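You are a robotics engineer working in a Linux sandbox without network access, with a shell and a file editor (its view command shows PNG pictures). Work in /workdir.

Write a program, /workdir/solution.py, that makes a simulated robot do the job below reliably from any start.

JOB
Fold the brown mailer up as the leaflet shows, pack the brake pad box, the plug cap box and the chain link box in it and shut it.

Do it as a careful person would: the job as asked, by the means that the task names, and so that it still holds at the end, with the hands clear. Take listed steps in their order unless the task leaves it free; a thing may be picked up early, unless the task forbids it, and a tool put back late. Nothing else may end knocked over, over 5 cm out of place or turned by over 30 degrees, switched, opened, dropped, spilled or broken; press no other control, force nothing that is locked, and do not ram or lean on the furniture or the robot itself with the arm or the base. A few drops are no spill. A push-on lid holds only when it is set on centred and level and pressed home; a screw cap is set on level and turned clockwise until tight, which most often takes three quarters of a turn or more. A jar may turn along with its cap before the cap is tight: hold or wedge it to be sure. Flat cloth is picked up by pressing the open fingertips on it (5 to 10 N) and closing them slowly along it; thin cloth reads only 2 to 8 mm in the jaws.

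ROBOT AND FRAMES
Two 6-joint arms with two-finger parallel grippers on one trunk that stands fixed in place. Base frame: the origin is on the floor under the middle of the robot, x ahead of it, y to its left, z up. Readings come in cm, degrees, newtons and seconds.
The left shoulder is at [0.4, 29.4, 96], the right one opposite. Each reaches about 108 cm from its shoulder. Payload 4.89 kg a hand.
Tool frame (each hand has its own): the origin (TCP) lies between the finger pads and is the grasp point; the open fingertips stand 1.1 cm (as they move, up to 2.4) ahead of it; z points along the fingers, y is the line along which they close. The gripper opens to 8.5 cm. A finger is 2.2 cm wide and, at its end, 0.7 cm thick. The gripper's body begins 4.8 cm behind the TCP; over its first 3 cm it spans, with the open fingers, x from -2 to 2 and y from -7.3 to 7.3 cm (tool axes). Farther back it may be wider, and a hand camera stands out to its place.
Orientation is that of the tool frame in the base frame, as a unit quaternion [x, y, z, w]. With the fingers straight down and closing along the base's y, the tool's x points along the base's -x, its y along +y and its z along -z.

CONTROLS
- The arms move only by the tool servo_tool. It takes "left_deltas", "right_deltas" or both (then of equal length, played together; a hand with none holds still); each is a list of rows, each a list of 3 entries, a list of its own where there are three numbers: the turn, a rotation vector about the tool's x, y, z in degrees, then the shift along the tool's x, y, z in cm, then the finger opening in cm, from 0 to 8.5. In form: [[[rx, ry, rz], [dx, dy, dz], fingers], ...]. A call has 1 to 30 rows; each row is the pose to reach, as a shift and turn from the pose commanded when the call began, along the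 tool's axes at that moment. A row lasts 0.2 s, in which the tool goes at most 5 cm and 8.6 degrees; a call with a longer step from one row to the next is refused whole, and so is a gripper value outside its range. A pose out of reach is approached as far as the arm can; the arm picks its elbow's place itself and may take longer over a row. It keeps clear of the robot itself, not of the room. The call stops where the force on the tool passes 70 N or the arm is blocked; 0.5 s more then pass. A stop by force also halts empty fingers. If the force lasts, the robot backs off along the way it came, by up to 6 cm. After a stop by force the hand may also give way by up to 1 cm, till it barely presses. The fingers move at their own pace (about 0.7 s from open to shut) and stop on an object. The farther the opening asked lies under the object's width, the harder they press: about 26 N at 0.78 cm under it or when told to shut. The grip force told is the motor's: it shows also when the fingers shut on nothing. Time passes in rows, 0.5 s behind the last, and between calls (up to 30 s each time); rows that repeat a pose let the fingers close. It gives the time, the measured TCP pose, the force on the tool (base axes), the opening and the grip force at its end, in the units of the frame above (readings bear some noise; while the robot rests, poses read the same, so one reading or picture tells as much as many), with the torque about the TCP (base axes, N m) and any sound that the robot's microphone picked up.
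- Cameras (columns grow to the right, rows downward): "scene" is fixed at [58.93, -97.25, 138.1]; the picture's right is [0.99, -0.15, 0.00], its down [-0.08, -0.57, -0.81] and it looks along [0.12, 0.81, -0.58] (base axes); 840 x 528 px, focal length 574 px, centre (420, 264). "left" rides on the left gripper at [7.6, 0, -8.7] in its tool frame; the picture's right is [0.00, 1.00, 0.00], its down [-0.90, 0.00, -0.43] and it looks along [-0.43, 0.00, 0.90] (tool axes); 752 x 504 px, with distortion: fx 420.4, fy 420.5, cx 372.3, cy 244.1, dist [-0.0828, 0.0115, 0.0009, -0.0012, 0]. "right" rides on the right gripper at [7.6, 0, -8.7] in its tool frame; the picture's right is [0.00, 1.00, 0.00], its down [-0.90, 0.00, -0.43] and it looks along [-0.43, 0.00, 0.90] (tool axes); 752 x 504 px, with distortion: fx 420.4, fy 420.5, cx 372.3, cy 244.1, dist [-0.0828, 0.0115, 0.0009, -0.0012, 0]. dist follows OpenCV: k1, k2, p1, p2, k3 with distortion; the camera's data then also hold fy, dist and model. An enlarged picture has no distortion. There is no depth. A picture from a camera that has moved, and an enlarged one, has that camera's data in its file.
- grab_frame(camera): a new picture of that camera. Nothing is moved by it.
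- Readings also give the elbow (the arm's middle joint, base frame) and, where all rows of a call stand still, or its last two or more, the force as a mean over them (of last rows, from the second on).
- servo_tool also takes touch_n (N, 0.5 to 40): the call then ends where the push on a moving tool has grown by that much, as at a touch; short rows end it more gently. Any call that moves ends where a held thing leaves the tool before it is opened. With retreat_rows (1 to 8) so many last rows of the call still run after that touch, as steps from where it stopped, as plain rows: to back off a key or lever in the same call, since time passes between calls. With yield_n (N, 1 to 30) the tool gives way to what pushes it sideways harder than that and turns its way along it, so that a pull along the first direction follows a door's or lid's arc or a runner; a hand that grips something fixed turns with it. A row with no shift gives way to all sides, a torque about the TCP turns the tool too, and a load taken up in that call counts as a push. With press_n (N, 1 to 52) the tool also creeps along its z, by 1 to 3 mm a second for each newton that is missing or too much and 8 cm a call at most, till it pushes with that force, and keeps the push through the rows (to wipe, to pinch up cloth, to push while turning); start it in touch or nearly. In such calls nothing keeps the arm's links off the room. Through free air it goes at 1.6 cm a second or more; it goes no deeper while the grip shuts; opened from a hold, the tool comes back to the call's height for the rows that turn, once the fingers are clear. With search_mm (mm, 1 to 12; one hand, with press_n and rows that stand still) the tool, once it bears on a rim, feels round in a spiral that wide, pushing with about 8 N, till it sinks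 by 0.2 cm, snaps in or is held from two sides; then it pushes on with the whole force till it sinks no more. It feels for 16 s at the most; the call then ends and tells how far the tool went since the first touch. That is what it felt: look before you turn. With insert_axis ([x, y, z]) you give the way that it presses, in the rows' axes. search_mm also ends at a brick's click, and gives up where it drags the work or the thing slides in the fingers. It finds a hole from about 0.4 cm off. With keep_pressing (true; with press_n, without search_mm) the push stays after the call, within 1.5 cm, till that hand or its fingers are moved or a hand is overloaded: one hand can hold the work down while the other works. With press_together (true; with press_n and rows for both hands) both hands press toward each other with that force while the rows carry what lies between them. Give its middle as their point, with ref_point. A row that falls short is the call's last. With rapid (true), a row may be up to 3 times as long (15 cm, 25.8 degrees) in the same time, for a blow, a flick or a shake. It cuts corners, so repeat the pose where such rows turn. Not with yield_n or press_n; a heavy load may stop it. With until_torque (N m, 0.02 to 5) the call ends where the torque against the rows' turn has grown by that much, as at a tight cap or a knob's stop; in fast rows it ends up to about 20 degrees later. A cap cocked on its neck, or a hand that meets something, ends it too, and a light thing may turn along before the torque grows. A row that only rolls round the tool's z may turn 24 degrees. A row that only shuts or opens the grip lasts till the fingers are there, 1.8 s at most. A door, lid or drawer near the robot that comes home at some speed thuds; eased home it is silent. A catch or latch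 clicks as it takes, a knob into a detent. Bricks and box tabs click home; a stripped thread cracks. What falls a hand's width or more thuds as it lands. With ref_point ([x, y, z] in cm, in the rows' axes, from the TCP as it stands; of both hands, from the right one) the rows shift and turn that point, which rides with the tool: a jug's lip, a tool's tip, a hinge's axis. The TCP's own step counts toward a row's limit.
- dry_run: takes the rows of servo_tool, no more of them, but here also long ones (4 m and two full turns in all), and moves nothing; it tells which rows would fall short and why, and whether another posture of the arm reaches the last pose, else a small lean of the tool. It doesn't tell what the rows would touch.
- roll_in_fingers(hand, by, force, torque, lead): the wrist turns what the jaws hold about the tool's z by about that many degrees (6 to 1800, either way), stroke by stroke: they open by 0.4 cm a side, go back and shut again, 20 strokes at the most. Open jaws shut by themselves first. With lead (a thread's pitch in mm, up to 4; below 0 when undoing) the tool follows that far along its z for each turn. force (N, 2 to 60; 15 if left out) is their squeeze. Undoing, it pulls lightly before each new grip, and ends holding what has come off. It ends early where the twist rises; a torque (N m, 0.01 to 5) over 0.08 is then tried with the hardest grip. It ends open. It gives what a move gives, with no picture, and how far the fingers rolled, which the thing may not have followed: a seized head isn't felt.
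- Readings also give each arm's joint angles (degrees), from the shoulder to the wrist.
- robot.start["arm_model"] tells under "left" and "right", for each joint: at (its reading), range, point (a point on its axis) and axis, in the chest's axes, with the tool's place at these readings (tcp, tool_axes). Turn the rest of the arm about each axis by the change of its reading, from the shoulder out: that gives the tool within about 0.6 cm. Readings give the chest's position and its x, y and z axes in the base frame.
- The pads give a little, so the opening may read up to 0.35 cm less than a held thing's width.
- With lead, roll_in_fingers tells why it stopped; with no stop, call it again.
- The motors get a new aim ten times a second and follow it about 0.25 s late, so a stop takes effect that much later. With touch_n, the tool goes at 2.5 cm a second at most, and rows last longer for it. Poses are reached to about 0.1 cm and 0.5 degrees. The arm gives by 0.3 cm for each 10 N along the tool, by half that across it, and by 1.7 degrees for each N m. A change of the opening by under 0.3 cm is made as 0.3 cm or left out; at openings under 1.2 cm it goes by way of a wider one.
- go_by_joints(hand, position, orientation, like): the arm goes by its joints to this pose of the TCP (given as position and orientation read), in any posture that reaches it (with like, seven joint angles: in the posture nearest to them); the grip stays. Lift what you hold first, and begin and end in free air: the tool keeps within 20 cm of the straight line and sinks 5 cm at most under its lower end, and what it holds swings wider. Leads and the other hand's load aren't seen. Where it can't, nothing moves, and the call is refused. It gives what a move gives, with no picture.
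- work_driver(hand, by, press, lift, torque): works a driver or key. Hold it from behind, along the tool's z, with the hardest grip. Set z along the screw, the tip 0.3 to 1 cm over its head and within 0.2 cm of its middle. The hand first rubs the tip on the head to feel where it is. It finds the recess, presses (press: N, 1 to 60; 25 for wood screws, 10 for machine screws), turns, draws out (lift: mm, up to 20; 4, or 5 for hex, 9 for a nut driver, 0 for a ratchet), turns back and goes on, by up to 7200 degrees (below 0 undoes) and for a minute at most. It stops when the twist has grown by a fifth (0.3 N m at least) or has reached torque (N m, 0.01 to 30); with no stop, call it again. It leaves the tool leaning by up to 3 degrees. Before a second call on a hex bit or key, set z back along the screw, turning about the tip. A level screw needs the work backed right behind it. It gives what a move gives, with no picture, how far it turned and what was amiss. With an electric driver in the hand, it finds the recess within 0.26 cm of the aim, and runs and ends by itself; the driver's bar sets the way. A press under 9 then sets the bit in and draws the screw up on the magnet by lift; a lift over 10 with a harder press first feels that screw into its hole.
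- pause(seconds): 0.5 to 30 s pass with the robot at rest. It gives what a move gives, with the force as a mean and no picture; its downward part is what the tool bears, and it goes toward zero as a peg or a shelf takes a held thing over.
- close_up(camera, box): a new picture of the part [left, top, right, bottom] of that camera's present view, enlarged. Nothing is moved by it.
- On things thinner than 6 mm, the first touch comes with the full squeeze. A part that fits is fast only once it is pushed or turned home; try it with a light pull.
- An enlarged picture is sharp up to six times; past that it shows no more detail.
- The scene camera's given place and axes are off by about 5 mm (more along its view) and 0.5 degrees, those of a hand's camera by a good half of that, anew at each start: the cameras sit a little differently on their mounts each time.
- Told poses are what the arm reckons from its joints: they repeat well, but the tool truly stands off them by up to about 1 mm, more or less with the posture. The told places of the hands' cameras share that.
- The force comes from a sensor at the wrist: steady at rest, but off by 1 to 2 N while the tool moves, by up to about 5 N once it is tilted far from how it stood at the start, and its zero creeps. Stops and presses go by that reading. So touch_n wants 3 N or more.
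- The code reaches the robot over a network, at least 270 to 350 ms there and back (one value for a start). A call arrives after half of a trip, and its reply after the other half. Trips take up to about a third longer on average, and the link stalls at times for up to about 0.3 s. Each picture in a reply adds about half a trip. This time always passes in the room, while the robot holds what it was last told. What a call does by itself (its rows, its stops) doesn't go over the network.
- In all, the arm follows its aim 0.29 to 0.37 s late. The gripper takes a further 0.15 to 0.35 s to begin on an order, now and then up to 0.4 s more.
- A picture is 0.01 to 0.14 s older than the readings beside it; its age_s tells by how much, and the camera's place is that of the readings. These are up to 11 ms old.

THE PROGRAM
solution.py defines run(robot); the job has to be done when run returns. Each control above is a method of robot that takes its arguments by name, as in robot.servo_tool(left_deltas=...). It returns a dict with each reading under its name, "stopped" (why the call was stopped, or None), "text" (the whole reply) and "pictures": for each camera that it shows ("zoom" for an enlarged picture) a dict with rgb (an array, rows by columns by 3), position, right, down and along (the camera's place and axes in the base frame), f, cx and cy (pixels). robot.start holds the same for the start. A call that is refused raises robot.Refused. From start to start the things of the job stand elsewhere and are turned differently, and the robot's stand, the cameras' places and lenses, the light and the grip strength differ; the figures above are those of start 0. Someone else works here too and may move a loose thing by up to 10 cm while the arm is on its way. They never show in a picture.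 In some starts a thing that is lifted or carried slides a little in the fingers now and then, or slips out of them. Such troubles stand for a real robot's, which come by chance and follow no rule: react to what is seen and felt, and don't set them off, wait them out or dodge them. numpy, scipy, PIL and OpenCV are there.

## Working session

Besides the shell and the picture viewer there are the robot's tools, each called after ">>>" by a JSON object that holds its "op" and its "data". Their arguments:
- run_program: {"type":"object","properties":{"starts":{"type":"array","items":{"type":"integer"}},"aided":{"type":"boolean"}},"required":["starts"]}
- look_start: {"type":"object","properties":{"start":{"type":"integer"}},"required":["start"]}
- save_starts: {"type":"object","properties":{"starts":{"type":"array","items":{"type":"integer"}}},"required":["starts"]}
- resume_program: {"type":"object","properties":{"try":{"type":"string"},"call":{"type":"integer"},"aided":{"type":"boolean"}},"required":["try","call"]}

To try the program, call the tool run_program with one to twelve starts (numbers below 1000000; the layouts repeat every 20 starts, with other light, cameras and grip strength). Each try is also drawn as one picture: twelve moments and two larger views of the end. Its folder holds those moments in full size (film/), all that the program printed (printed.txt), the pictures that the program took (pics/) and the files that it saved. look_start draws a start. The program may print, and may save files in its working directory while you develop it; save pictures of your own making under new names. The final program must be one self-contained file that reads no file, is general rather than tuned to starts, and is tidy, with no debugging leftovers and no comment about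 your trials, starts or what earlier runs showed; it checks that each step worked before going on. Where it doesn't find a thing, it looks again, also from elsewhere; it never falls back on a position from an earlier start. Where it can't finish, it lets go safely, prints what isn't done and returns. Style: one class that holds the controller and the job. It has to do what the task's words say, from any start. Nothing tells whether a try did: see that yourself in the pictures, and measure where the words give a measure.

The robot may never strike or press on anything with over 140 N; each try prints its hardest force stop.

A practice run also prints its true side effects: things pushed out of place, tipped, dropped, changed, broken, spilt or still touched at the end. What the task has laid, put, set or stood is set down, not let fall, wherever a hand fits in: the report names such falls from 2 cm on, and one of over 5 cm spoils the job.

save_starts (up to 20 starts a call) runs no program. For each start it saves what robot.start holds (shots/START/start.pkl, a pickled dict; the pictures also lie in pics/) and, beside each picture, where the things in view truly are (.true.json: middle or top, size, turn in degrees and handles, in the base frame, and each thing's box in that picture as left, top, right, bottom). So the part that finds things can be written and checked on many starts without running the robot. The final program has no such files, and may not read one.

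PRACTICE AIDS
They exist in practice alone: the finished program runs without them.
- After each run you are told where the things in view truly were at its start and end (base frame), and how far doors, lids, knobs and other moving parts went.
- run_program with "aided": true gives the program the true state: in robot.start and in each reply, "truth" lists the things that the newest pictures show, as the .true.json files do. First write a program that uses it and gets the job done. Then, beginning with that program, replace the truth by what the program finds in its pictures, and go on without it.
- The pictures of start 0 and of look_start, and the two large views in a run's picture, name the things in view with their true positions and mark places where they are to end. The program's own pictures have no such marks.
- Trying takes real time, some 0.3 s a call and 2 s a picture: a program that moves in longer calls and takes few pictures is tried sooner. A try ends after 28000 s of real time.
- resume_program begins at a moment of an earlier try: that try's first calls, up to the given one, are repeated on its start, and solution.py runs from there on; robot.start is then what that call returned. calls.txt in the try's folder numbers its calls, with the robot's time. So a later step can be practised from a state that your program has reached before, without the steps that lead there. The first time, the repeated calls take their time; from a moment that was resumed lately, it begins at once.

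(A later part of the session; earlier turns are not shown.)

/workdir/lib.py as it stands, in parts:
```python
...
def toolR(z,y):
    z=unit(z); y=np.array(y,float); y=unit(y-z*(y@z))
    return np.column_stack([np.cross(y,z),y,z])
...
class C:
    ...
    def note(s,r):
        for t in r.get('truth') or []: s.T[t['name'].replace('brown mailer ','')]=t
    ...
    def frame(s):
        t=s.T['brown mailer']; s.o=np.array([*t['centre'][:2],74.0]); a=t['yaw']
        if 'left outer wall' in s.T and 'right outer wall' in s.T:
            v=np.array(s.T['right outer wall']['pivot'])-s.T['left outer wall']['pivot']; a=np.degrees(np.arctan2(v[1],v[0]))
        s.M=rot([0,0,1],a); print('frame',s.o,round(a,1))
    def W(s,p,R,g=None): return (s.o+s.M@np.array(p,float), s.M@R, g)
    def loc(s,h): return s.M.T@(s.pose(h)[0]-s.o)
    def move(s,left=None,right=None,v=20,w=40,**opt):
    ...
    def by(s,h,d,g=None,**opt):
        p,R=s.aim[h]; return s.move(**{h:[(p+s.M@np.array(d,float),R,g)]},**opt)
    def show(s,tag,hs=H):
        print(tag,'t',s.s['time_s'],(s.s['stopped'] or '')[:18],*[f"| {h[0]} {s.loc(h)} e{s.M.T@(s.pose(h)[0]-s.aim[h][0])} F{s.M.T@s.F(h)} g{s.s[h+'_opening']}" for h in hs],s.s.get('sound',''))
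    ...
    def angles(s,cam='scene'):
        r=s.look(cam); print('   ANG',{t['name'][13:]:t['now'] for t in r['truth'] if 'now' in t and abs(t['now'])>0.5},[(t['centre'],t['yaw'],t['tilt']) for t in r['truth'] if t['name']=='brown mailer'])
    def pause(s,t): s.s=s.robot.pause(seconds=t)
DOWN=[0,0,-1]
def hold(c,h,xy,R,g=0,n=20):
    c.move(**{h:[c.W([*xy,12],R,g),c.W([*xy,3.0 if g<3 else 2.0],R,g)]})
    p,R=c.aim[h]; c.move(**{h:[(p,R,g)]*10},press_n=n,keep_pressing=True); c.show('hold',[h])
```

>>> {"op": "run_program", "data": {"starts": [3], "aided": true}}

```text
start 3: the program ran to its end; ended at 41 s after 19 calls; force stops 0; side effects: parts mailer is still touched; picture: runs/005_start3/film.png
truly, at the start (base frame, cm): brown mailer middle [74.2, -2.4, 74.1], turned -96.0 degrees; brake pad box middle [87.7, 17.4, 74.8], turned 177.0 degrees; brown mailer inside top [74.6, -2.4, 74.3], turned -96.0 degrees; plug cap box middle [69.0, -43.1, 74.8], turned 94.0 degrees; chain link box middle [88.5, -26.1, 74.8], turned 97.0 degrees; brown mailer left front ear middle [66.7, 10.0, 74.1], turned to -0.0 degrees (shut 90.0, open 0.0); brown mailer left wall top middle [75.9, 13.7, 74.1], turned to 0.0 degrees (shut 90.0, open 0.0); brown mailer left inner wall middle [76.3, 17.2, 74.1], turned to 0.0 degrees (shut 90.0, open 0.0); brown mailer left outer wall middle [75.5, 10.1, 74.1], turned to -0.0 degrees (shut 90.0, open 0.0); brown mailer right inner wall middle [72.1, -22.0, 74.1], turned to 0.0 degrees (shut 90.0, open 0.0); brown mailer front wall middle [65.4, -1.4, 74.1], turned to 0.0 degrees (shut 90.0, open 0.0); brown mailer right wall top middle [72.5, -18.5, 74.1], turned to 0.0 degrees (shut 90.0, open 0.0);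 brown mailer right front ear middle [64.3, -12.9, 74.1], turned to -0.0 degrees (shut 90.0, open 0.0); brown mailer right outer wall middle [72.9, -14.9, 74.1], turned to -0.0 degrees (shut 90.0, open 0.0); brown mailer left back ear middle [84.1, 8.1, 74.1], turned to 0.0 degrees (shut 90.0, open 0.0); brown mailer right back ear middle [81.7, -14.8, 74.1], turned to 0.0 degrees (shut 90.0, open 0.0)
truly, at the end (base frame, cm): brown mailer middle [74.3, -2.4, 74.1], turned -96.0 degrees; brake pad box middle [87.7, 17.4, 74.8], turned 177.0 degrees; brown mailer inside top [74.7, -2.4, 74.3], turned -96.0 degrees; chain link box middle [88.5, -26.1, 74.8], turned 97.0 degrees; brown mailer right outer wall middle [72.9, -14.9, 74.1], turned to 0.0 degrees (shut 90.0, open 0.0); brown mailer right back ear middle [81.8, -14.7, 74.2], turned to 0.0 degrees (shut 90.0, open 0.0); brown mailer back wall middle [83.2, -3.3, 74.1], turned to 0.0 degrees (shut 90.0, open 0.0); brown mailer right wall top middle [72.5, -18.4, 74.2], turned to -0.0 degrees (shut 90.0, open 0.0); brown mailer front wall middle [65.5, -1.4, 74.2], turned to 1.2 degrees (shut 90.0, open 0.0); brown mailer right front ear middle [64.3, -12.8, 74.2], turned to 0.0 degrees (shut 90.0, open 0.0); brown mailer left front ear middle [66.8, 10.0, 74.2], turned to -0.0 degrees (shut 90.0, open 0.0); brown mailer right inner wall middle [72.2, -22.0, 74.2], turned to -0.0 degrees (shut 90.0, open 0.0); brown mailer right lid wing middle [90.7, -14.8, 74.1], turned to 0.0 degrees (shut 90.0, open 0.0); brown mailer lid middle [91.8, -4.3, 74.2], turned to -0.0 degrees (shut 90.0, open 0.0); brown mailer left outer wall middle [75.7, 10.2, 74.1], turned to 0.0 degrees (shut 90.0, open 0.0); brown mailer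 left back ear middle [84.3, 8.1, 74.2], turned to 0.0 degrees (shut 90.0, open 0.0)
truly, parts that move: brown mailer left front ear turns from 90 (shut) to 0 (open) degrees: -0 at the start, -0 to -0 on the way, -0 at the end; brown mailer left wall top turns from 90 (shut) to 0 (open) degrees: 0 at the start, 0 to 0 on the way, -0 at the end; brown mailer left inner wall turns from 90 (shut) to 0 (open) degrees: 0 at the start, 0 to 0 on the way, 0 at the end; brown mailer left outer wall turns from 90 (shut) to 0 (open) degrees: -0 at the start, -0 to -0 on the way, 0 at the end; brown mailer right inner wall turns from 90 (shut) to 0 (open) degrees: 0 at the start, 0 to 0 on the way, -0 at the end; brown mailer front wall turns from 90 (shut) to 0 (open) degrees: 0 at the start, 0 to 1.2 on the way, 1.2 at the end; brown mailer right wall top turns from 90 (shut) to 0 (open) degrees: 0 at the start, 0 to 0 on the way, -0 at the end; brown mailer right front ear turns from 90 (shut) to 0 (open) degrees: -0 at the start, -0 to -0 on the way, 0 at the end
frame [74.2 -2.4 74. ] -96.1
hold t 6.4  | r [5.97 1.96 2.62] e[0. 0. 0.] F[ 2.7  -5.44 21.3 ] g0.0 
near t 9.5  | l [ -4.02 -14.01   3.04] e[-0.02 -0.01  0.04] F[-0.01  0.1   0.6 ] g0.0 | r [5.97 1.97 2.62] e[-0.    0.01  0.  ] F[ 2.38 -5.28 20.9 ] g0.0 
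touch t 11.4 stopped in row 5 ( | l [ -4.02 -14.02   2.43] e[0. 0. 0.] F[ 0.12 -0.19  1.3 ] g0.0 | r [5.97 1.97 2.62] e[-0.    0.01  0.  ] F[ 2.74 -4.93 20.8 ] g0.0 
up t 12.6  | l [ -4.02 -14.01   2.45] e[ 0.01  0.01 -0.04] F[ 0.15 -0.49  1.1 ] g0.0 | r [5.96 1.98 2.62] e[-0.01  0.02  0.  ] F[ 2.22 -4.79 20.6 ] g0.0 
edge t 15.7 stopped in row 11  | l [ -4.02 -13.26   2.48] e[0. 0. 0.] F[0.2  0.02 0.2 ] g0.0 | r [5.96 2.   2.62] e[-0.01  0.04  0.  ] F[ 2.06 -4.2  20.8 ] g0.0 
edge2 t 16.9  | l [ -4.   -13.2    2.43] e[ 0.01 -0.05 -0.05] F[ 0.51 -1.96  0.6 ] g0.0 | r [5.96 2.   2.62] e[-0.01  0.04  0.  ] F[ 1.73 -3.94 20.6 ] g0.0 
arc 10 t 18.8  | l [ -4.03 -12.97   3.57] e[-0.01  0.08 -0.03] F[-0.04 -0.61 -0.1 ] g0.0 | r [5.95 2.01 2.62] e[-0.03  0.05  0.  ] F[ 1.42 -3.87 20.3 ] g0.0 
   ANG {'front wall': 1.2} [([74.3, -2.4, 74.1], -96.0, 0)]
arc 30 t 21.5  | l [ -4.01 -12.25   5.69] e[ 0.    0.04 -0.02] F[ 0.55 -0.44 -0.2 ] g0.0 | r [5.94 2.01 2.63] e[-0.04  0.05  0.01] F[ 1.89 -3.52 20.3 ] g0.0 
   ANG {'front wall': 1.2} [([74.3, -2.4, 74.1], -96.0, 0)]
arc 60 t 23.9  | l [-4.03 -9.88  7.98] e[-0.01  0.05 -0.09] F[-0.28 -0.23  0.2 ] g0.0 | r [5.94 2.01 2.63] e[-0.04  0.05  0.01] F[ 1.7  -3.64 20.3 ] g0.0 
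   ANG {'front wall': 1.2} [([74.3, -2.4, 74.1], -96.0, 0)]
arc 90 t 26.4  | l [-4.02 -6.69  8.84] e[-0.    0.02 -0.09] F[ 0.02 -0.2   0.8 ] g0.0 | r [5.94 2.01 2.63] e[-0.04  0.05  0.01] F[ 1.55 -3.15 20.6 ] g0.0 
   ANG {'front wall': 1.2} [([74.3, -2.4, 74.1], -96.0, 0)]
   ANG {'front wall': 1.2} [([74.3, -2.4, 74.1], -96.0, 0)]
   ANG {'front wall': 1.2} [([74.3, -2.4, 74.1], -96.0, 0)]
```

```bash
cd /workdir; cat lib.py > solution.py; cat >> solution.py <<'EOF'
def run(robot):
    c=C(robot); c.frame(); W=c.W
    R0=toolR(DOWN,[-1,0,0])   # closing along X, camera to the front
    hold(c,'right',[6,2],R0,n=35)
    c.move(left=[W([-4,-14,12],R0,0),W([-4,-14,3.0],R0,0)]); c.show('near')
    c.by('left',[0,0,-1],v=1,touch_n=3); c.show('touch')
    c.by('left',[0,0,0.08],v=1); c.show('up')
    c.by('left',[0,2,0],v=0.5,touch_n=3); c.show('edge')
    ax=(R0.T@[0,1,0]).tolist()
    p,R=c.aim['left']
    c.move(left=[(p,R,0)]*5+[(p+[0,0,1.2*k/10],R,0) for k in range(1,11)],press_n=8,insert_axis=ax); c.show('lift')
    c.angles('left')
    p=c.M.T@(c.aim['left'][0]-c.o); L=6.45; p=np.array([-4,-13.25,2.45])
    for a0,a1 in ((10,30),(30,60),(60,90)):
        c.move(left=[W(p+[0,L*(1-np.cos(np.radians(a))),L*np.sin(np.radians(a))*0.7],R0) for a in np.linspace(a0,a1,6)[1:]]); c.show(f'arc {a1}')
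        c.angles('left')
    c.by('left',[0,-6,2]); c.angles('left'); c.pause(10); c.angles('left')
EOF
```

```text
(no output)
```

>>> {"op": "run_program", "data": {"starts": [3], "aided": true}}

```text
start 3: the program ran to its end; ended at 41 s after 18 calls; force stops 0; side effects: parts mailer is still touched; picture: runs/006_start3/film.png
truly, at the start (base frame, cm): brown mailer middle [74.2, -2.4, 74.1], turned -96.0 degrees; brake pad box middle [87.7, 17.4, 74.8], turned 177.0 degrees; brown mailer inside top [74.6, -2.4, 74.3], turned -96.0 degrees; plug cap box middle [69.0, -43.1, 74.8], turned 94.0 degrees; chain link box middle [88.5, -26.1, 74.8], turned 97.0 degrees; brown mailer left front ear middle [66.7, 10.0, 74.1], turned to -0.0 degrees (shut 90.0, open 0.0); brown mailer left wall top middle [75.9, 13.7, 74.1], turned to 0.0 degrees (shut 90.0, open 0.0); brown mailer left inner wall middle [76.3, 17.2, 74.1], turned to 0.0 degrees (shut 90.0, open 0.0); brown mailer left outer wall middle [75.5, 10.1, 74.1], turned to -0.0 degrees (shut 90.0, open 0.0); brown mailer right inner wall middle [72.1, -22.0, 74.1], turned to 0.0 degrees (shut 90.0, open 0.0); brown mailer front wall middle [65.4, -1.4, 74.1], turned to 0.0 degrees (shut 90.0, open 0.0); brown mailer right wall top middle [72.5, -18.5, 74.1], turned to 0.0 degrees (shut 90.0, open 0.0); brown mailer right front ear middle [64.3, -12.9, 74.1], turned to -0.0 degrees (shut 90.0, open 0.0); brown mailer right outer wall middle [72.9, -14.9, 74.1], turned to -0.0 degrees (shut 90.0, open 0.0); brown mailer left back ear middle [84.1, 8.1, 74.1], turned to 0.0 degrees (shut 90.0, open 0.0); brown mailer right back ear middle [81.7, -14.8, 74.1], turned to 0.0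 degrees (shut 90.0, open 0.0)
truly, at the end (base frame, cm): brown mailer middle [74.4, -2.3, 74.1], turned -97.0 degrees; brake pad box middle [87.7, 17.4, 74.8], turned 177.0 degrees; brown mailer inside top [74.8, -2.4, 74.3], turned -97.0 degrees; chain link box middle [88.5, -26.1, 74.8], turned 97.0 degrees; brown mailer right outer wall middle [73.0, -14.8, 74.2], turned to 0.0 degrees (shut 90.0, open 0.0); brown mailer right back ear middle [81.8, -14.8, 74.2], turned to 0.0 degrees (shut 90.0, open 0.0); brown mailer back wall middle [83.3, -3.3, 74.1], turned to 0.0 degrees (shut 90.0, open 0.0); brown mailer front wall middle [65.6, -1.3, 74.2], turned to 1.1 degrees (shut 90.0, open 0.0); brown mailer right wall top middle [72.6, -18.4, 74.2], turned to -0.0 degrees (shut 90.0, open 0.0); brown mailer right front ear middle [64.4, -12.8, 74.2], turned to 0.0 degrees (shut 90.0, open 0.0); brown mailer left front ear middle [67.0, 10.1, 74.2], turned to -0.0 degrees (shut 90.0, open 0.0); brown mailer right inner wall middle [72.2, -21.9, 74.2], turned to -0.0 degrees (shut 90.0, open 0.0); brown mailer right lid wing middle [90.8, -14.9, 74.1], turned to 0.0 degrees (shut 90.0, open 0.0); brown mailer lid middle [92.0, -4.3, 74.2], turned to -0.0 degrees (shut 90.0, open 0.0); brown mailer left outer wall middle [75.9, 10.2, 74.2], turned to 0.2 degrees (shut 90.0, open 0.0); brown mailer left back ear middle [84.5, 8.1, 74.2], turned to 0.0 degrees (shut 90.0, open 0.0)
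truly, parts that move: brown mailer left front ear turns from 90 (shut) to 0 (open) degrees: -0 at the start, -0 to -0 on the way, -0 at the end; brown mailer left wall top turns from 90 (shut) to 0 (open) degrees: 0 at the start, 0 to 0 on the way, -0 at the end; brown mailer left inner wall turns from 90 (shut) to 0 (open) degrees: 0 at the start, 0 to 0 on the way, 0 at the end; brown mailer left outer wall turns from 90 (shut) to 0 (open) degrees: -0 at the start, -0 to 0.2 on the way, 0.2 at the end; brown mailer right inner wall turns from 90 (shut) to 0 (open) degrees: 0 at the start, 0 to 0 on the way, -0 at the end; brown mailer front wall turns from 90 (shut) to 0 (open) degrees: 0 at the start, 0 to 1.1 on the way, 1.1 at the end; brown mailer right wall top turns from 90 (shut) to 0 (open) degrees: 0 at the start, 0 to 0 on the way, -0 at the end; brown mailer right front ear turns from 90 (shut) to 0 (open) degrees: -0 at the start, -0 to -0 on the way, 0 at the end
frame [74.2 -2.4 74. ] -96.1
hold t 6.5  | r [5.95 1.99 2.61] e[0. 0. 0.] F[ 4.9  -9.13 35.  ] g0.0 
near t 10.3  | l [ -4.1  -13.95   3.  ] e[-0.1   0.05  0.  ] F[-0.11  0.09  0.7 ] g0.0 | r [5.95 2.   2.61] e[-0.    0.01  0.  ] F[ 4.73 -8.44 34.9 ] g0.0 
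touch t 12.2 stopped in row 5 ( | l [ -4.1  -13.91   2.37] e[0. 0. 0.] F[ 0.93 -0.2   2.2 ] g0.0 | r [5.94 2.01 2.61] e[-0.01  0.02  0.  ] F[ 4.29 -8.09 34.8 ] g0.0 
up t 13.3  | l [ -4.1  -13.99   2.45] e[-0.   -0.08  0.  ] F[0.07 0.31 0.9 ] g0.0 | r [5.94 2.02 2.61] e[-0.01  0.03  0.  ] F[ 4.6  -8.16 34.7 ] g0.0 
edge t 16.1 stopped in row 10  | l [ -4.14 -13.19   2.44] e[0. 0. 0.] F[ 0.87 -1.52  0.7 ] g0.0 | r [5.94 2.03 2.61] e[-0.01  0.04  0.  ] F[ 4.31 -7.38 34.5 ] g0.0 
lift t 20.1  | l [ -4.1  -12.04   3.7 ] e[0. 0. 0.] F[-0.04 -0.61  0.  ] g0.0 | r [5.93 2.14 2.62] e[-0.03  0.15  0.01] F[ 2.85 -5.93 34.4 ] g0.0 
   ANG {'front wall': 1.1} [([74.4, -2.3, 74.1], -97.0, 0)]
arc 30 t 22.6  | l [ -4.   -12.36   4.62] e[-0.    0.03 -0.09] F[-0.01  0.1   0.2 ] g0.0 | r [5.93 2.14 2.63] e[-0.03  0.15  0.02] F[ 3.09 -6.31 34.2 ] g0.0 
   ANG {'front wall': 1.1} [([74.4, -2.3, 74.1], -97.0, 0)]
arc 60 t 25.0  | l [ -4.   -10.05   6.29] e[ 0.   -0.02 -0.07] F[ 0.05 -0.5   0.2 ] g0.0 | r [5.92 2.15 2.63] e[-0.03  0.16  0.02] F[ 2.87 -6.13 34.3 ] g0.0 
   ANG {'front wall': 1.1} [([74.4, -2.3, 74.1], -97.0, 0)]
arc 90 t 27.4  | l [-4.03 -6.8   6.93] e[-0.03  0.   -0.03] F[ 0.26 -0.58  0.5 ] g0.0 | r [5.92 2.16 2.63] e[-0.03  0.17  0.02] F[ 2.4  -5.47 34.2 ] g0.0 
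   ANG {'front wall': 1.1} [([74.4, -2.3, 74.1], -97.0, 0)]
   ANG {'front wall': 1.1} [([74.4, -2.3, 74.1], -97.0, 0)]
   ANG {'front wall': 1.1} [([74.4, -2.3, 74.1], -97.0, 0)]
```

```bash
cd /workdir; cat >> lib.py <<'EOF'
def proj(c,P):
    d=np.asarray(P,float)-c['position']; z=d@c['along']; x=d@c['right']/z; y=d@c['down']/z
    return np.stack([c['cx']+c['f']*x,c['cy']+c['f']*y],-1)
def zoom(c,p,half=60,cam='scene'):
    P=c.robot.grab_frame(camera=cam)['pictures'][cam] if cam!='scene' or 'scene' not in c.__dict__ else c.scene
    if cam=='scene': c.scene=P
    u,v=proj(P,c.o+c.M@np.array(p,float)); h,w=P['rgb'].shape[:2]
    u=np.clip(u,half*1.6,w-half*1.6); v=np.clip(v,half,h-half)
    r=c.robot.close_up(camera=cam,box=[int(u-half*1.59),int(v-half),int(u+half*1.59),int(v+half)]); c.note(r); return r
EOF
cat lib.py > solution.py; cat >> solution.py <<'EOF'
def run(robot):
    c=C(robot); c.frame(); W=c.W
    R0=toolR(DOWN,[-1,0,0])   # closing along X, camera to the front
    hold(c,'left',[-6,2],R0,n=35)
    for R,g,y0,X in ((R0,0,-14,2.5),(toolR(DOWN,[0,1,0]),0,-14,2.5),(toolR(DOWN,[0,1,0]),0,-14,2.5))[:2]:
        c.move(right=[W([X+2,y0,12],R,g),W([X+2,y0,3.0],R,g)])
        c.by('right',[0,0,-1],v=1,touch_n=3); c.show('touch',['right'])
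        c.by('right',[0,0,0.08],v=1)
        c.by('right',[0,2,0],v=0.5,touch_n=3); c.show('edge',['right'])
        c.by('right',[0,0.25,0],v=0.5); c.show('push',['right'])
        zoom(c,[X+2,-12,2],45)
        for k in range(6):
            c.by('right',[0,0.02,0.15],v=0.5); c.show('rise',['right']); c.angles('right')
        zoom(c,[X+2,-12,2],45)
        c.by('right',[0,-2,3]);c.angles('right')
EOF
```

```text
(no output)
```

>>> {"op": "run_program", "data": {"starts": [15], "aided": true}}

```text
start 15: the program ran to its end; ended at 61 s after 45 calls; force stops 0; side effects: parts mailer is still touched; picture: runs/007_start15/film.png
truly, at the start (base frame, cm): brown mailer middle [77.0, -9.4, 74.1], turned -69.0 degrees; brake pad box middle [77.4, 28.2, 74.8], turned -102.0 degrees; brown mailer inside top [77.4, -9.2, 74.3], turned -69.0 degrees; plug cap box middle [63.3, -29.0, 74.8], turned 37.0 degrees; chain link box middle [78.4, -40.0, 74.8], turned -162.0 degrees; brown mailer right front ear middle [72.8, -23.2, 74.1], turned to -0.0 degrees (shut 90.0, open 0.0); brown mailer right inner wall middle [83.9, -27.8, 74.1], turned to 0.0 degrees (shut 90.0, open 0.0); brown mailer right wall top middle [82.7, -24.5, 74.1], turned to 0.0 degrees (shut 90.0, open 0.0); brown mailer right outer wall middle [81.4, -21.2, 74.1], turned to -0.0 degrees (shut 90.0, open 0.0); brown mailer left inner wall middle [70.1, 9.1, 74.1], turned to 0.0 degrees (shut 90.0, open 0.0); brown mailer left front ear middle [64.8, -1.7, 74.1], turned to -0.0 degrees (shut 90.0, open 0.0); brown mailer front wall middle [68.7, -12.5, 74.1], turned to 0.0 degrees (shut 90.0, open 0.0); brown mailer left wall top middle [71.3, 5.8, 74.1], turned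 to 0.0 degrees (shut 90.0, open 0.0); brown mailer left outer wall middle [72.6, 2.4, 74.1], turned to -0.0 degrees (shut 90.0, open 0.0); brown mailer right back ear middle [89.2, -17.1, 74.1], turned to 0.0 degrees (shut 90.0, open 0.0); brown mailer left back ear middle [81.2, 4.5, 74.1], turned to 0.0 degrees (shut 90.0, open 0.0)
truly, at the end (base frame, cm): brown mailer middle [77.3, -9.5, 74.1], turned -69.0 degrees; brake pad box middle [77.4, 28.2, 74.8], turned -102.0 degrees; brown mailer inside top [77.7, -9.3, 74.3], turned -69.0 degrees; plug cap box middle [63.3, -29.0, 74.8], turned 37.0 degrees; chain link box middle [78.4, -40.0, 74.8], turned -162.0 degrees; brown mailer left outer wall middle [72.8, 2.3, 74.2], turned to 0.1 degrees (shut 90.0, open 0.0); brown mailer left back ear middle [81.4, 4.4, 74.2], turned to 0.1 degrees (shut 90.0, open 0.0); brown mailer front wall middle [69.1, -12.7, 74.2], turned to 0.1 degrees (shut 90.0, open 0.0); brown mailer back wall middle [85.7, -6.2, 74.1], turned to 0.0 degrees (shut 90.0, open 0.0); brown mailer left wall top middle [71.5, 5.6, 74.2], turned to -0.0 degrees (shut 90.0, open 0.0); brown mailer right front ear middle [73.3, -23.4, 74.2], turned to -0.0 degrees (shut 90.0, open 0.0); brown mailer left front ear middle [65.0, -1.9, 74.2], turned to 0.0 degrees (shut 90.0, open 0.0); brown mailer left inner wall middle [70.2, 8.9, 74.2], turned to -0.0 degrees (shut 90.0, open 0.0); brown mailer left lid wing middle [90.0, 6.8, 74.2], turned to 0.0 degrees (shut 90.0, open 0.0); brown mailer lid middle [93.8, -3.1, 74.2], turned to -0.0 degrees (shut 90.0, open 0.0); brown mailer right outer wall middle [81.9, -21.2, 74.2], turned to 0.0 degrees (shut 90.0, open 0.0)
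truly, parts that move: brown mailer right front ear turns from 90 (shut) to 0 (open) degrees: -0 at the start, -0 to -0 on the way, -0 at the end; brown mailer right inner wall turns from 90 (shut) to 0 (open) degrees: 0 at the start, 0 to 0 on the way, 0 at the end; brown mailer right wall top turns from 90 (shut) to 0 (open) degrees: 0 at the start, 0 to 0 on the way, 0 at the end; brown mailer right outer wall turns from 90 (shut) to 0 (open) degrees: -0 at the start, -0 to -0 on the way, 0 at the end; brown mailer left inner wall turns from 90 (shut) to 0 (open) degrees: 0 at the start, 0 to 0 on the way, -0 at the end; brown mailer left front ear turns from 90 (shut) to 0 (open) degrees: -0 at the start, -0 to -0 on the way, 0 at the end; brown mailer front wall turns from 90 (shut) to 0 (open) degrees: 0 at the start, 0 to 7.4 on the way, 0.1 at the end; brown mailer left wall top turns from 90 (shut) to 0 (open) degrees: 0 at the start, 0 to 0 on the way, -0 at the end
-6.02  1.97  2.68] e[0. 0. 0.] F[-8.9  -8.29 35.8 ] g0.0 
touch t 12.0 stopped in row 5 ( | r [  4.46 -13.95   2.46] e[0. 0. 0.] F[-0.43  0.27  1.6 ] g0.0 
edge t 16.3 stopped in row 11  | r [  4.43 -13.13   2.47] e[0. 0. 0.] F[ 0.54 -0.84 -0.1 ] g0.0 
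push t 17.9  | r [  4.51 -13.06   2.46] e[ 0.08 -0.18 -0.01] F[ 1.45 -6.64  0.7 ] g0.0 
rise t 20.3  | r [  4.51 -13.03   2.57] e[ 0.08 -0.17 -0.05] F[ 2.67 -5.39 -1.2 ] g0.0 
   ANG {'front wall': 1.0} [([77.2, -9.4, 74.1], -69.0, 0)]
rise t 22.2  | r [  4.53 -12.98   2.69] e[ 0.1  -0.15 -0.08] F[ 2.51 -5.54 -1.7 ] g0.0 
   ANG {'front wall': 2.0} [([77.2, -9.4, 74.1], -69.0, 0)]
rise t 24.1  | r [  4.52 -13.     2.86] e[ 0.09 -0.18 -0.06] F[ 2.31 -4.93 -2.5 ] g0.0 
   ANG {'front wall': 3.5} [([77.2, -9.4, 74.1], -69.0, 0)]
rise t 26.0  | r [  4.46 -12.99   3.03] e[ 0.03 -0.19 -0.04] F[ 1.44 -4.39 -2.3 ] g0.0 
   ANG {'front wall': 4.2} [([77.2, -9.4, 74.1], -69.0, 0)]
rise t 27.9  | r [  4.49 -12.83   3.27] e[ 0.06 -0.05  0.05] F[ 0.36  0.4  -1.  ] g0.0 
   ANG {'front wall': 0.9} [([77.2, -9.4, 74.1], -69.0, 0)]
rise t 29.9  | r [  4.48 -12.76   3.41] e[ 0.05 -0.    0.04] F[ 0.36  0.4  -0.8 ] g0.0 
   ANG {'front wall': 0.9} [([77.2, -9.4, 74.1], -69.0, 0)]
   ANG {'front wall': 0.9} [([77.2, -9.4, 74.1], -69.0, 0)]
touch t 38.7 stopped in row 5 ( | r [  4.5  -13.96   2.45] e[0. 0. 0.] F[1.18 1.16 1.  ] g0.0 
edge t 44.5 stopped in row 19  | r [  4.52 -12.49   2.51] e[0. 0. 0.] F[ 0.98  0.06 -1.  ] g0.0 
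push t 46.2  | r [  4.53 -12.39   2.48] e[ 0.01 -0.15 -0.03] F[ 0.51 -4.89 -1.1 ] g0.0 
rise t 48.1  | r [  4.57 -12.33   2.57] e[ 0.05 -0.11 -0.09] F[ 0.39 -5.49 -0.9 ] g0.0 
   ANG {'front wall': 1.1} [([77.3, -9.5, 74.1], -69.0, 0)]
rise t 50.0  | r [  4.59 -12.31   2.75] e[ 0.07 -0.11 -0.06] F[ 1.79 -4.31 -1.4 ] g0.0 
   ANG {'front wall': 2.6} [([77.3, -9.5, 74.1], -69.0, 0)]
rise t 52.0  | r [  4.56 -12.3    2.89] e[ 0.04 -0.12 -0.07] F[ 1.55 -4.11 -1.6 ] g0.0 
   ANG {'front wall': 4.0} [([77.3, -9.5, 74.1], -69.0, 0)]
rise t 54.0  | r [  4.57 -12.29   2.98] e[ 0.04 -0.13 -0.13] F[ 2.03 -3.97 -1.9 ] g0.0 
   ANG {'front wall': 4.8} [([77.3, -9.5, 74.1], -69.0, 0)]
rise t 55.9  | r [  4.59 -12.27   3.14] e[ 0.06 -0.13 -0.12] F[ 2.11 -4.32 -2.5 ] g0.0 
   ANG {'front wall': 6.1} [([77.3, -9.5, 74.1], -69.0, 0)]
rise t 57.9  | r [  4.57 -12.24   3.31] e[ 0.05 -0.12 -0.1 ] F[ 1.94 -3.94 -2.5 ] g0.0 
   ANG {'front wall': 7.4} [([77.3, -9.5, 74.1], -69.0, 0)]
   ANG {} [([77.3, -9.5, 74.1], -69.0, 0)]
```

```bash
cd /workdir; cat > sheet.py <<'EOF'
import sys,glob,cv2,numpy as np,os
run=sorted(glob.glob('runs/*'))[-1] if sys.argv[1]=='-' else sorted(glob.glob('runs/'+sys.argv[1]+'*'))[-1]
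pat=sys.argv[2] if len(sys.argv)>2 else 'zoom'
fs=[f for f in sorted(glob.glob(run+'/pics/*.png')) if any(p in os.path.basename(f) for p in pat.split(','))]
if len(sys.argv)>3: fs=eval('fs['+sys.argv[3]+']')
n=len(fs); cols=1 if n==1 else 2 if n<=4 else 3 if n<=9 else 4
w={1:840,2:640,3:500,4:400}[cols]; h=int(w*0.64)
ims=[]
for f in fs:
    im=cv2.resize(cv2.imread(f),(w,h),interpolation=cv2.INTER_AREA)
    im=(255*(im/255.)**0.7).astype(np.uint8)
    cv2.putText(im,os.path.basename(f)[:-4],(3,14),0,0.45,(0,255,255),1); ims.append(im)
while len(ims)%cols: ims.append(ims[0]*0)
cv2.imwrite('tmp/s.png',np.vstack([np.hstack(ims[i:i+cols]) for i in range(0,len(ims),cols)])); print(run,n)
EOF
python3 sheet.py -
```

```text
runs/007_start15 4
```

View /workdir/tmp/s.png

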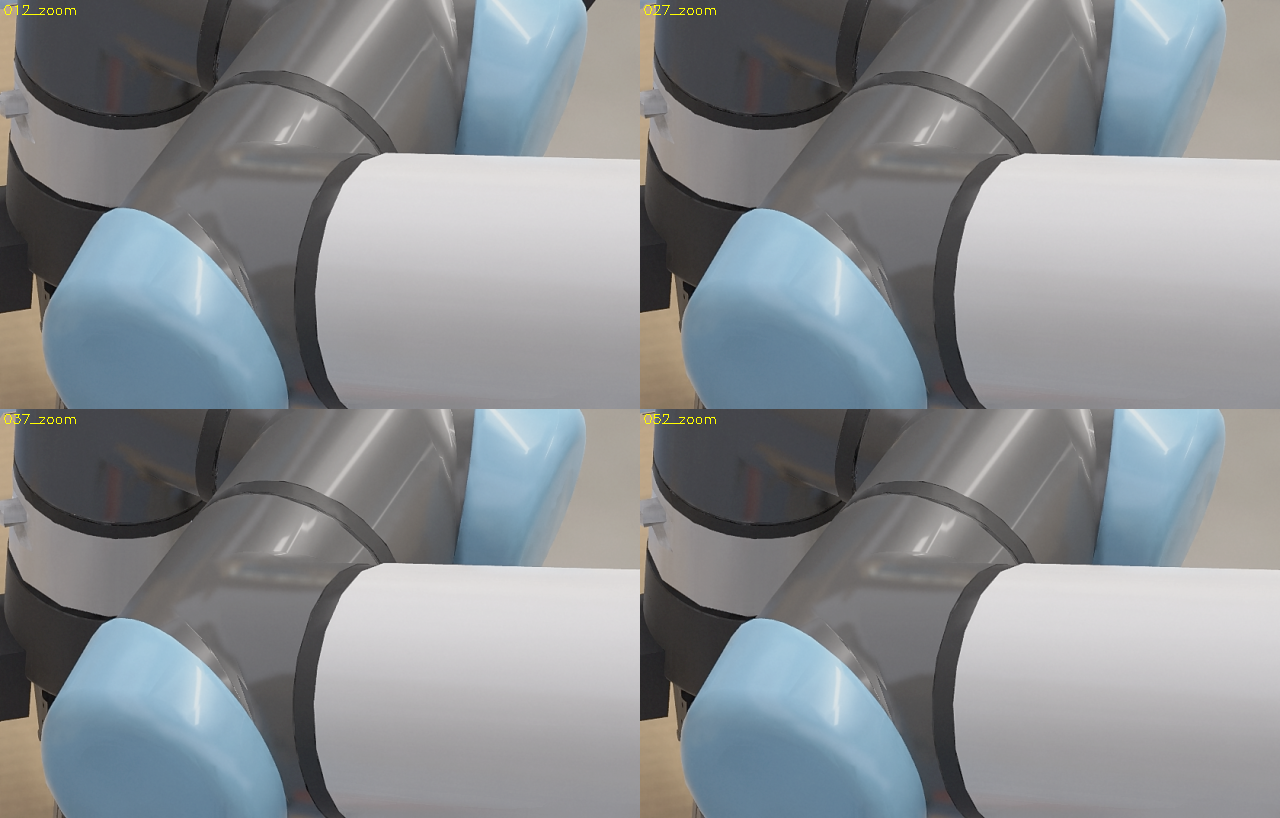

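```bash
cd /workdir; cat lib.py > solution.py; cat >> solution.py <<'EOF'
def run(robot):
    c=C(robot); c.frame(); W=c.W
    R0=toolR(DOWN,[-1,0,0]); R=toolR(DOWN,[0,1,0]); g=0; X=5
    hold(c,'left',[-7,3],R0,n=45)
    c.move(right=[W([X,-14,12],R,g),W([X,-14,3.0],R,g)])
    c.by('right',[0,0,-1],v=1,touch_n=3); c.show('touch',['right'])
    c.by('right',[0,0,0.03],v=1)
    c.by('right',[0,2,0],v=0.5,touch_n=3); c.show('edge',['right'])
    p=c.loc('right'); L=6.45
    def arc(a,pen): return W(p+[0,L*(1-np.cos(np.radians(a)))+pen,L*np.sin(np.radians(a))*0.93],R)
    c.move(right=[arc(0,0.45)]+[arc(a,0.45) for a in (3,6,9,12,15,18,21,24,27,30)]); c.show('30'); c.angles('right')
    for a in (40,50,60):
        c.move(right=[arc(a-5,0.45),arc(a,0.45)]); c.pause(0.5); c.show(a); c.angles('right')
    c.by('right',[0,0,-1]);c.angles('right')
    for k in range(3):
        c.by('right',[0,1.5,0],v=2); c.pause(0.5); c.show(a); c.angles('right')
    for k in range(5):
        c.by('right',[0,-1.2,0],v=2); c.pause(0.5); c.show('back',['right']); c.angles('right')
    c.pause(20); c.angles('right')
EOF
```

```text
(no output)
```

>>> {"op": "run_program", "data": {"starts": [15], "aided": true}}

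```text
start 15: the program ran to its end; ended at 83 s after 45 calls; force stops 0; side effects: parts mailer is still touched; picture: runs/008_start15/film.png
truly, at the start (base frame, cm): brown mailer middle [77.0, -9.4, 74.1], turned -69.0 degrees; brake pad box middle [77.4, 28.2, 74.8], turned -102.0 degrees; brown mailer inside top [77.4, -9.2, 74.3], turned -69.0 degrees; plug cap box middle [63.3, -29.0, 74.8], turned 37.0 degrees; chain link box middle [78.4, -40.0, 74.8], turned -162.0 degrees; brown mailer right front ear middle [72.8, -23.2, 74.1], turned to -0.0 degrees (shut 90.0, open 0.0); brown mailer right inner wall middle [83.9, -27.8, 74.1], turned to 0.0 degrees (shut 90.0, open 0.0); brown mailer right wall top middle [82.7, -24.5, 74.1], turned to 0.0 degrees (shut 90.0, open 0.0); brown mailer right outer wall middle [81.4, -21.2, 74.1], turned to -0.0 degrees (shut 90.0, open 0.0); brown mailer left inner wall middle [70.1, 9.1, 74.1], turned to 0.0 degrees (shut 90.0, open 0.0); brown mailer left front ear middle [64.8, -1.7, 74.1], turned to -0.0 degrees (shut 90.0, open 0.0); brown mailer front wall middle [68.7, -12.5, 74.1], turned to 0.0 degrees (shut 90.0, open 0.0); brown mailer left wall top middle [71.3, 5.8, 74.1], turned to 0.0 degrees (shut 90.0, open 0.0); brown mailer left outer wall middle [72.6, 2.4, 74.1], turned to -0.0 degrees (shut 90.0, open 0.0); brown mailer right back ear middle [89.2, -17.1, 74.1], turned to 0.0 degrees (shut 90.0, open 0.0); brown mailer left back ear middle [81.2, 4.5, 74.1], turned to 0.0 degrees (shut 90.0, open 0.0)
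truly, at the end (base frame, cm): brown mailer middle [77.3, -9.5, 74.1], turned -69.0 degrees; brake pad box middle [77.4, 28.2, 74.8], turned -102.0 degrees; brown mailer inside top [77.7, -9.4, 74.3], turned -69.0 degrees; plug cap box middle [63.3, -29.0, 74.8], turned 37.0 degrees; chain link box middle [78.4, -40.0, 74.8], turned -162.0 degrees; brown mailer left outer wall middle [72.8, 2.3, 74.2], turned to 0.1 degrees (shut 90.0, open 0.0); brown mailer left back ear middle [81.4, 4.4, 74.2], turned to 0.1 degrees (shut 90.0, open 0.0); brown mailer front wall middle [69.0, -12.7, 74.2], turned to 0.0 degrees (shut 90.0, open 0.0); brown mailer back wall middle [85.7, -6.3, 74.1], turned to 0.1 degrees (shut 90.0, open 0.0); brown mailer right front ear middle [73.3, -23.4, 74.2], turned to -0.0 degrees (shut 90.0, open 0.0); brown mailer left wall top middle [71.5, 5.6, 74.2], turned to -0.0 degrees (shut 90.0, open 0.0); brown mailer left front ear middle [65.0, -1.9, 74.2], turned to 0.0 degrees (shut 90.0, open 0.0); brown mailer left inner wall middle [70.3, 8.9, 74.2], turned to -0.0 degrees (shut 90.0, open 0.0); brown mailer right outer wall middle [81.8, -21.3, 74.2], turned to 0.1 degrees (shut 90.0, open 0.0); brown mailer left lid wing middle [90.0, 6.7, 74.2], turned to 0.0 degrees (shut 90.0, open 0.0); brown mailer lid middle [93.8, -3.2, 74.2], turned to -0.0 degrees (shut 90.0, open 0.0)
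truly, parts that move: brown mailer right front ear turns from 90 (shut) to 0 (open) degrees: -0 at the start, -0 to -0 on the way, -0 at the end; brown mailer right inner wall turns from 90 (shut) to 0 (open) degrees: 0 at the start, 0 to 0 on the way, 0 at the end; brown mailer right wall top turns from 90 (shut) to 0 (open) degrees: 0 at the start, 0 to 0 on the way, -0 at the end; brown mailer right outer wall turns from 90 (shut) to 0 (open) degrees: -0 at the start, -0 to 0.2 on the way, 0.1 at the end; brown mailer left inner wall turns from 90 (shut) to 0 (open) degrees: 0 at the start, 0 to 0 on the way, -0 at the end; brown mailer left front ear turns from 90 (shut) to 0 (open) degrees: -0 at the start, -0 to -0 on the way, 0 at the end; brown mailer front wall turns from 90 (shut) to 0 (open) degrees: 0 at the start, 0 to 0 on the way, 0 at the end; brown mailer left wall top turns from 90 (shut) to 0 (open) degrees: 0 at the start, 0 to 0 on the way, -0 at the end
frame [77.  -9.4 74. ] -69.3
hold t 6.2  | l [-7.    2.96  2.68] e[0. 0. 0.] F[-10.35  -9.88  44.7 ] g0.0 
touch t 12.5 stopped in row 5 ( | r [  4.98 -13.97   2.46] e[0. 0. 0.] F[0.55 0.33 0.4 ] g0.0 
edge t 17.8 stopped in row 16  | r [  4.98 -12.64   2.46] e[0. 0. 0.] F[ 1.11 -0.74  0.  ] g0.0 
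30 t 20.9  | l [-6.88  3.07  2.68] e[0.11 0.11 0.  ] F[-6.25 -6.09 43.7 ] g0.0 | r [  5.   -11.35   5.44] e[ 0.02 -0.03 -0.02] F[ 0.21  0.56 -0.7 ] g0.0 
   ANG {} [([77.2, -9.4, 74.1], -69.0, 0)]
40 t 24.2  | l [-6.87  3.07  2.68] e[0.13 0.11 0.  ] F[-5.92 -5.78 43.4 ] g0.0 | r [  4.97 -10.74   6.32] e[-0.01 -0.06  0.  ] F[ 0.05  0.41 -0.8 ] g0.0 
   ANG {} [([77.2, -9.5, 74.1], -69.0, 0)]
50 t 27.5  | l [-6.86  3.08  2.68] e[0.13 0.12 0.  ] F[-5.57 -5.7  43.3 ] g0.0 | r [ 4.98 -9.91  7.01] e[ 0.01 -0.02 -0.05] F[ 0.33  0.3  -1.3 ] g0.0 
   ANG {} [([77.3, -9.5, 74.1], -69.0, 0)]
60 t 30.8  | l [-6.85  3.09  2.68] e[0.14 0.13 0.  ] F[-5.37 -5.46 43.2 ] g0.0 | r [ 4.97 -8.97  7.64] e[-0.01 -0.01 -0.01] F[ 0.44  0.05 -0.7 ] g0.0 
   ANG {} [([77.3, -9.5, 74.1], -69.0, 0)]
   ANG {} [([77.3, -9.5, 74.1], -69.0, 0)]
60 t 36.2  | l [-6.85  3.1   2.68] e[0.15 0.14 0.  ] F[-4.8  -5.35 43.3 ] g0.0 | r [ 5.   -7.5   6.66] e[ 0.02 -0.03  0.01] F[-0.07 -0.19 -0.5 ] g0.0 
   ANG {} [([77.3, -9.5, 74.1], -69.0, 0)]
60 t 39.9  | l [-6.84  3.1   2.68] e[0.16 0.14 0.  ] F[-4.75 -4.94 43.1 ] g0.0 | r [ 4.94 -5.99  6.69] e[-0.04 -0.02  0.04] F[ 0.48  0.14 -0.7 ] g0.0 
   ANG {} [([77.3, -9.5, 74.1], -69.0, 0)]
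60 t 43.6  | l [-6.85  3.14  2.7 ] e[0.14 0.18 0.02] F[-4.55 -4.7  43.1 ] g0.0 | r [ 5.   -4.42  6.69] e[0.02 0.05 0.04] F[ 0.25 -0.2  -0.5 ] g0.0 
   ANG {} [([77.3, -9.5, 74.1], -69.0, 0)]
back t 47.1  | r [ 5.   -5.66  6.63] e[ 0.02  0.01 -0.02] F[-0.22  0.83 -1.2 ] g0.0 
   ANG {} [([77.3, -9.5, 74.1], -69.0, 0)]
back t 50.5  | r [ 5.01 -6.87  6.7 ] e[ 0.03 -0.    0.05] F[ 0.41  0.81 -1.3 ] g0.0 
   ANG {} [([77.3, -9.5, 74.1], -69.0, 0)]
back t 54.1  | r [ 5.   -8.08  6.7 ] e[ 0.02 -0.02  0.05] F[-0.07  0.67 -0.7 ] g0.0 
   ANG {} [([77.3, -9.5, 74.1], -69.0, 0)]
back t 57.7  | r [ 4.93 -9.26  6.62] e[-0.05  0.01 -0.03] F[ 0.43  0.58 -0.7 ] g0.0 
   ANG {} [([77.3, -9.5, 74.1], -69.0, 0)]
back t 61.2  | r [  4.93 -10.46   6.66] e[-0.05  0.    0.01] F[ 0.35  0.94 -0.6 ] g0.0 
   ANG {} [([77.3, -9.5, 74.1], -69.0, 0)]
   ANG {} [([77.3, -9.5, 74.1], -69.0, 0)]
```

```bash
cd /workdir; cat lib.py > solution.py; cat >> solution.py <<'EOF'
def run(robot):
    c=C(robot); c.frame(); W=c.W
    R0=toolR(DOWN,[-1,0,0]); g=0; X=5
    hold(c,'left',[-4,3],R0,g=8.5,n=8)
    p,R=c.aim['left']
    c.move(left=[(p+[-6,0,0],R,8.5)],v=5,press_n=8); c.show('drag',['left']); c.angles('left'); c.frame()
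    p,R=c.aim['left']; c.move(left=[(p,R,8.5)]*5,press_n=25,keep_pressing=True)
    R=toolR([0,0.7,-0.7],[-1,0,0]); R=toolR([0,0.7,-0.7],[0,1,0])
    def tip(y,z): return W(np.array([X,y,z])-R[:,2]*2.4,R,0)
    c.move(right=[tip(-18,14),tip(-15,-3)]); c.show('under',['right'])
    c.move(right=[tip(-13,-3)]); c.show('under',['right'])
    def arc(a,r=6.0): return tip(-5.65-r*np.cos(np.radians(a))-0.6*np.sin(np.radians(a)),r*np.sin(np.radians(a))*0.8-0.8*np.cos(np.radians(a)))
    c.move(right=[arc(-20)]); c.show('under',['right'])
    def meas(a): c.pause(0.5); c.show(a,['right']); c.angles('right')
    prev=-20
    for a in (0,10,20,30,45,60,90):
        c.move(right=[arc(b) for b in np.linspace(prev,a,4)[1:]]); meas(a); prev=a
    for a in (80,70,60,45,30):
        c.move(right=[arc(b) for b in np.linspace(prev,a,4)[1:]]); meas(a); prev=a
    c.pause(20); c.angles('right')
EOF
```

```text
(no output)
```

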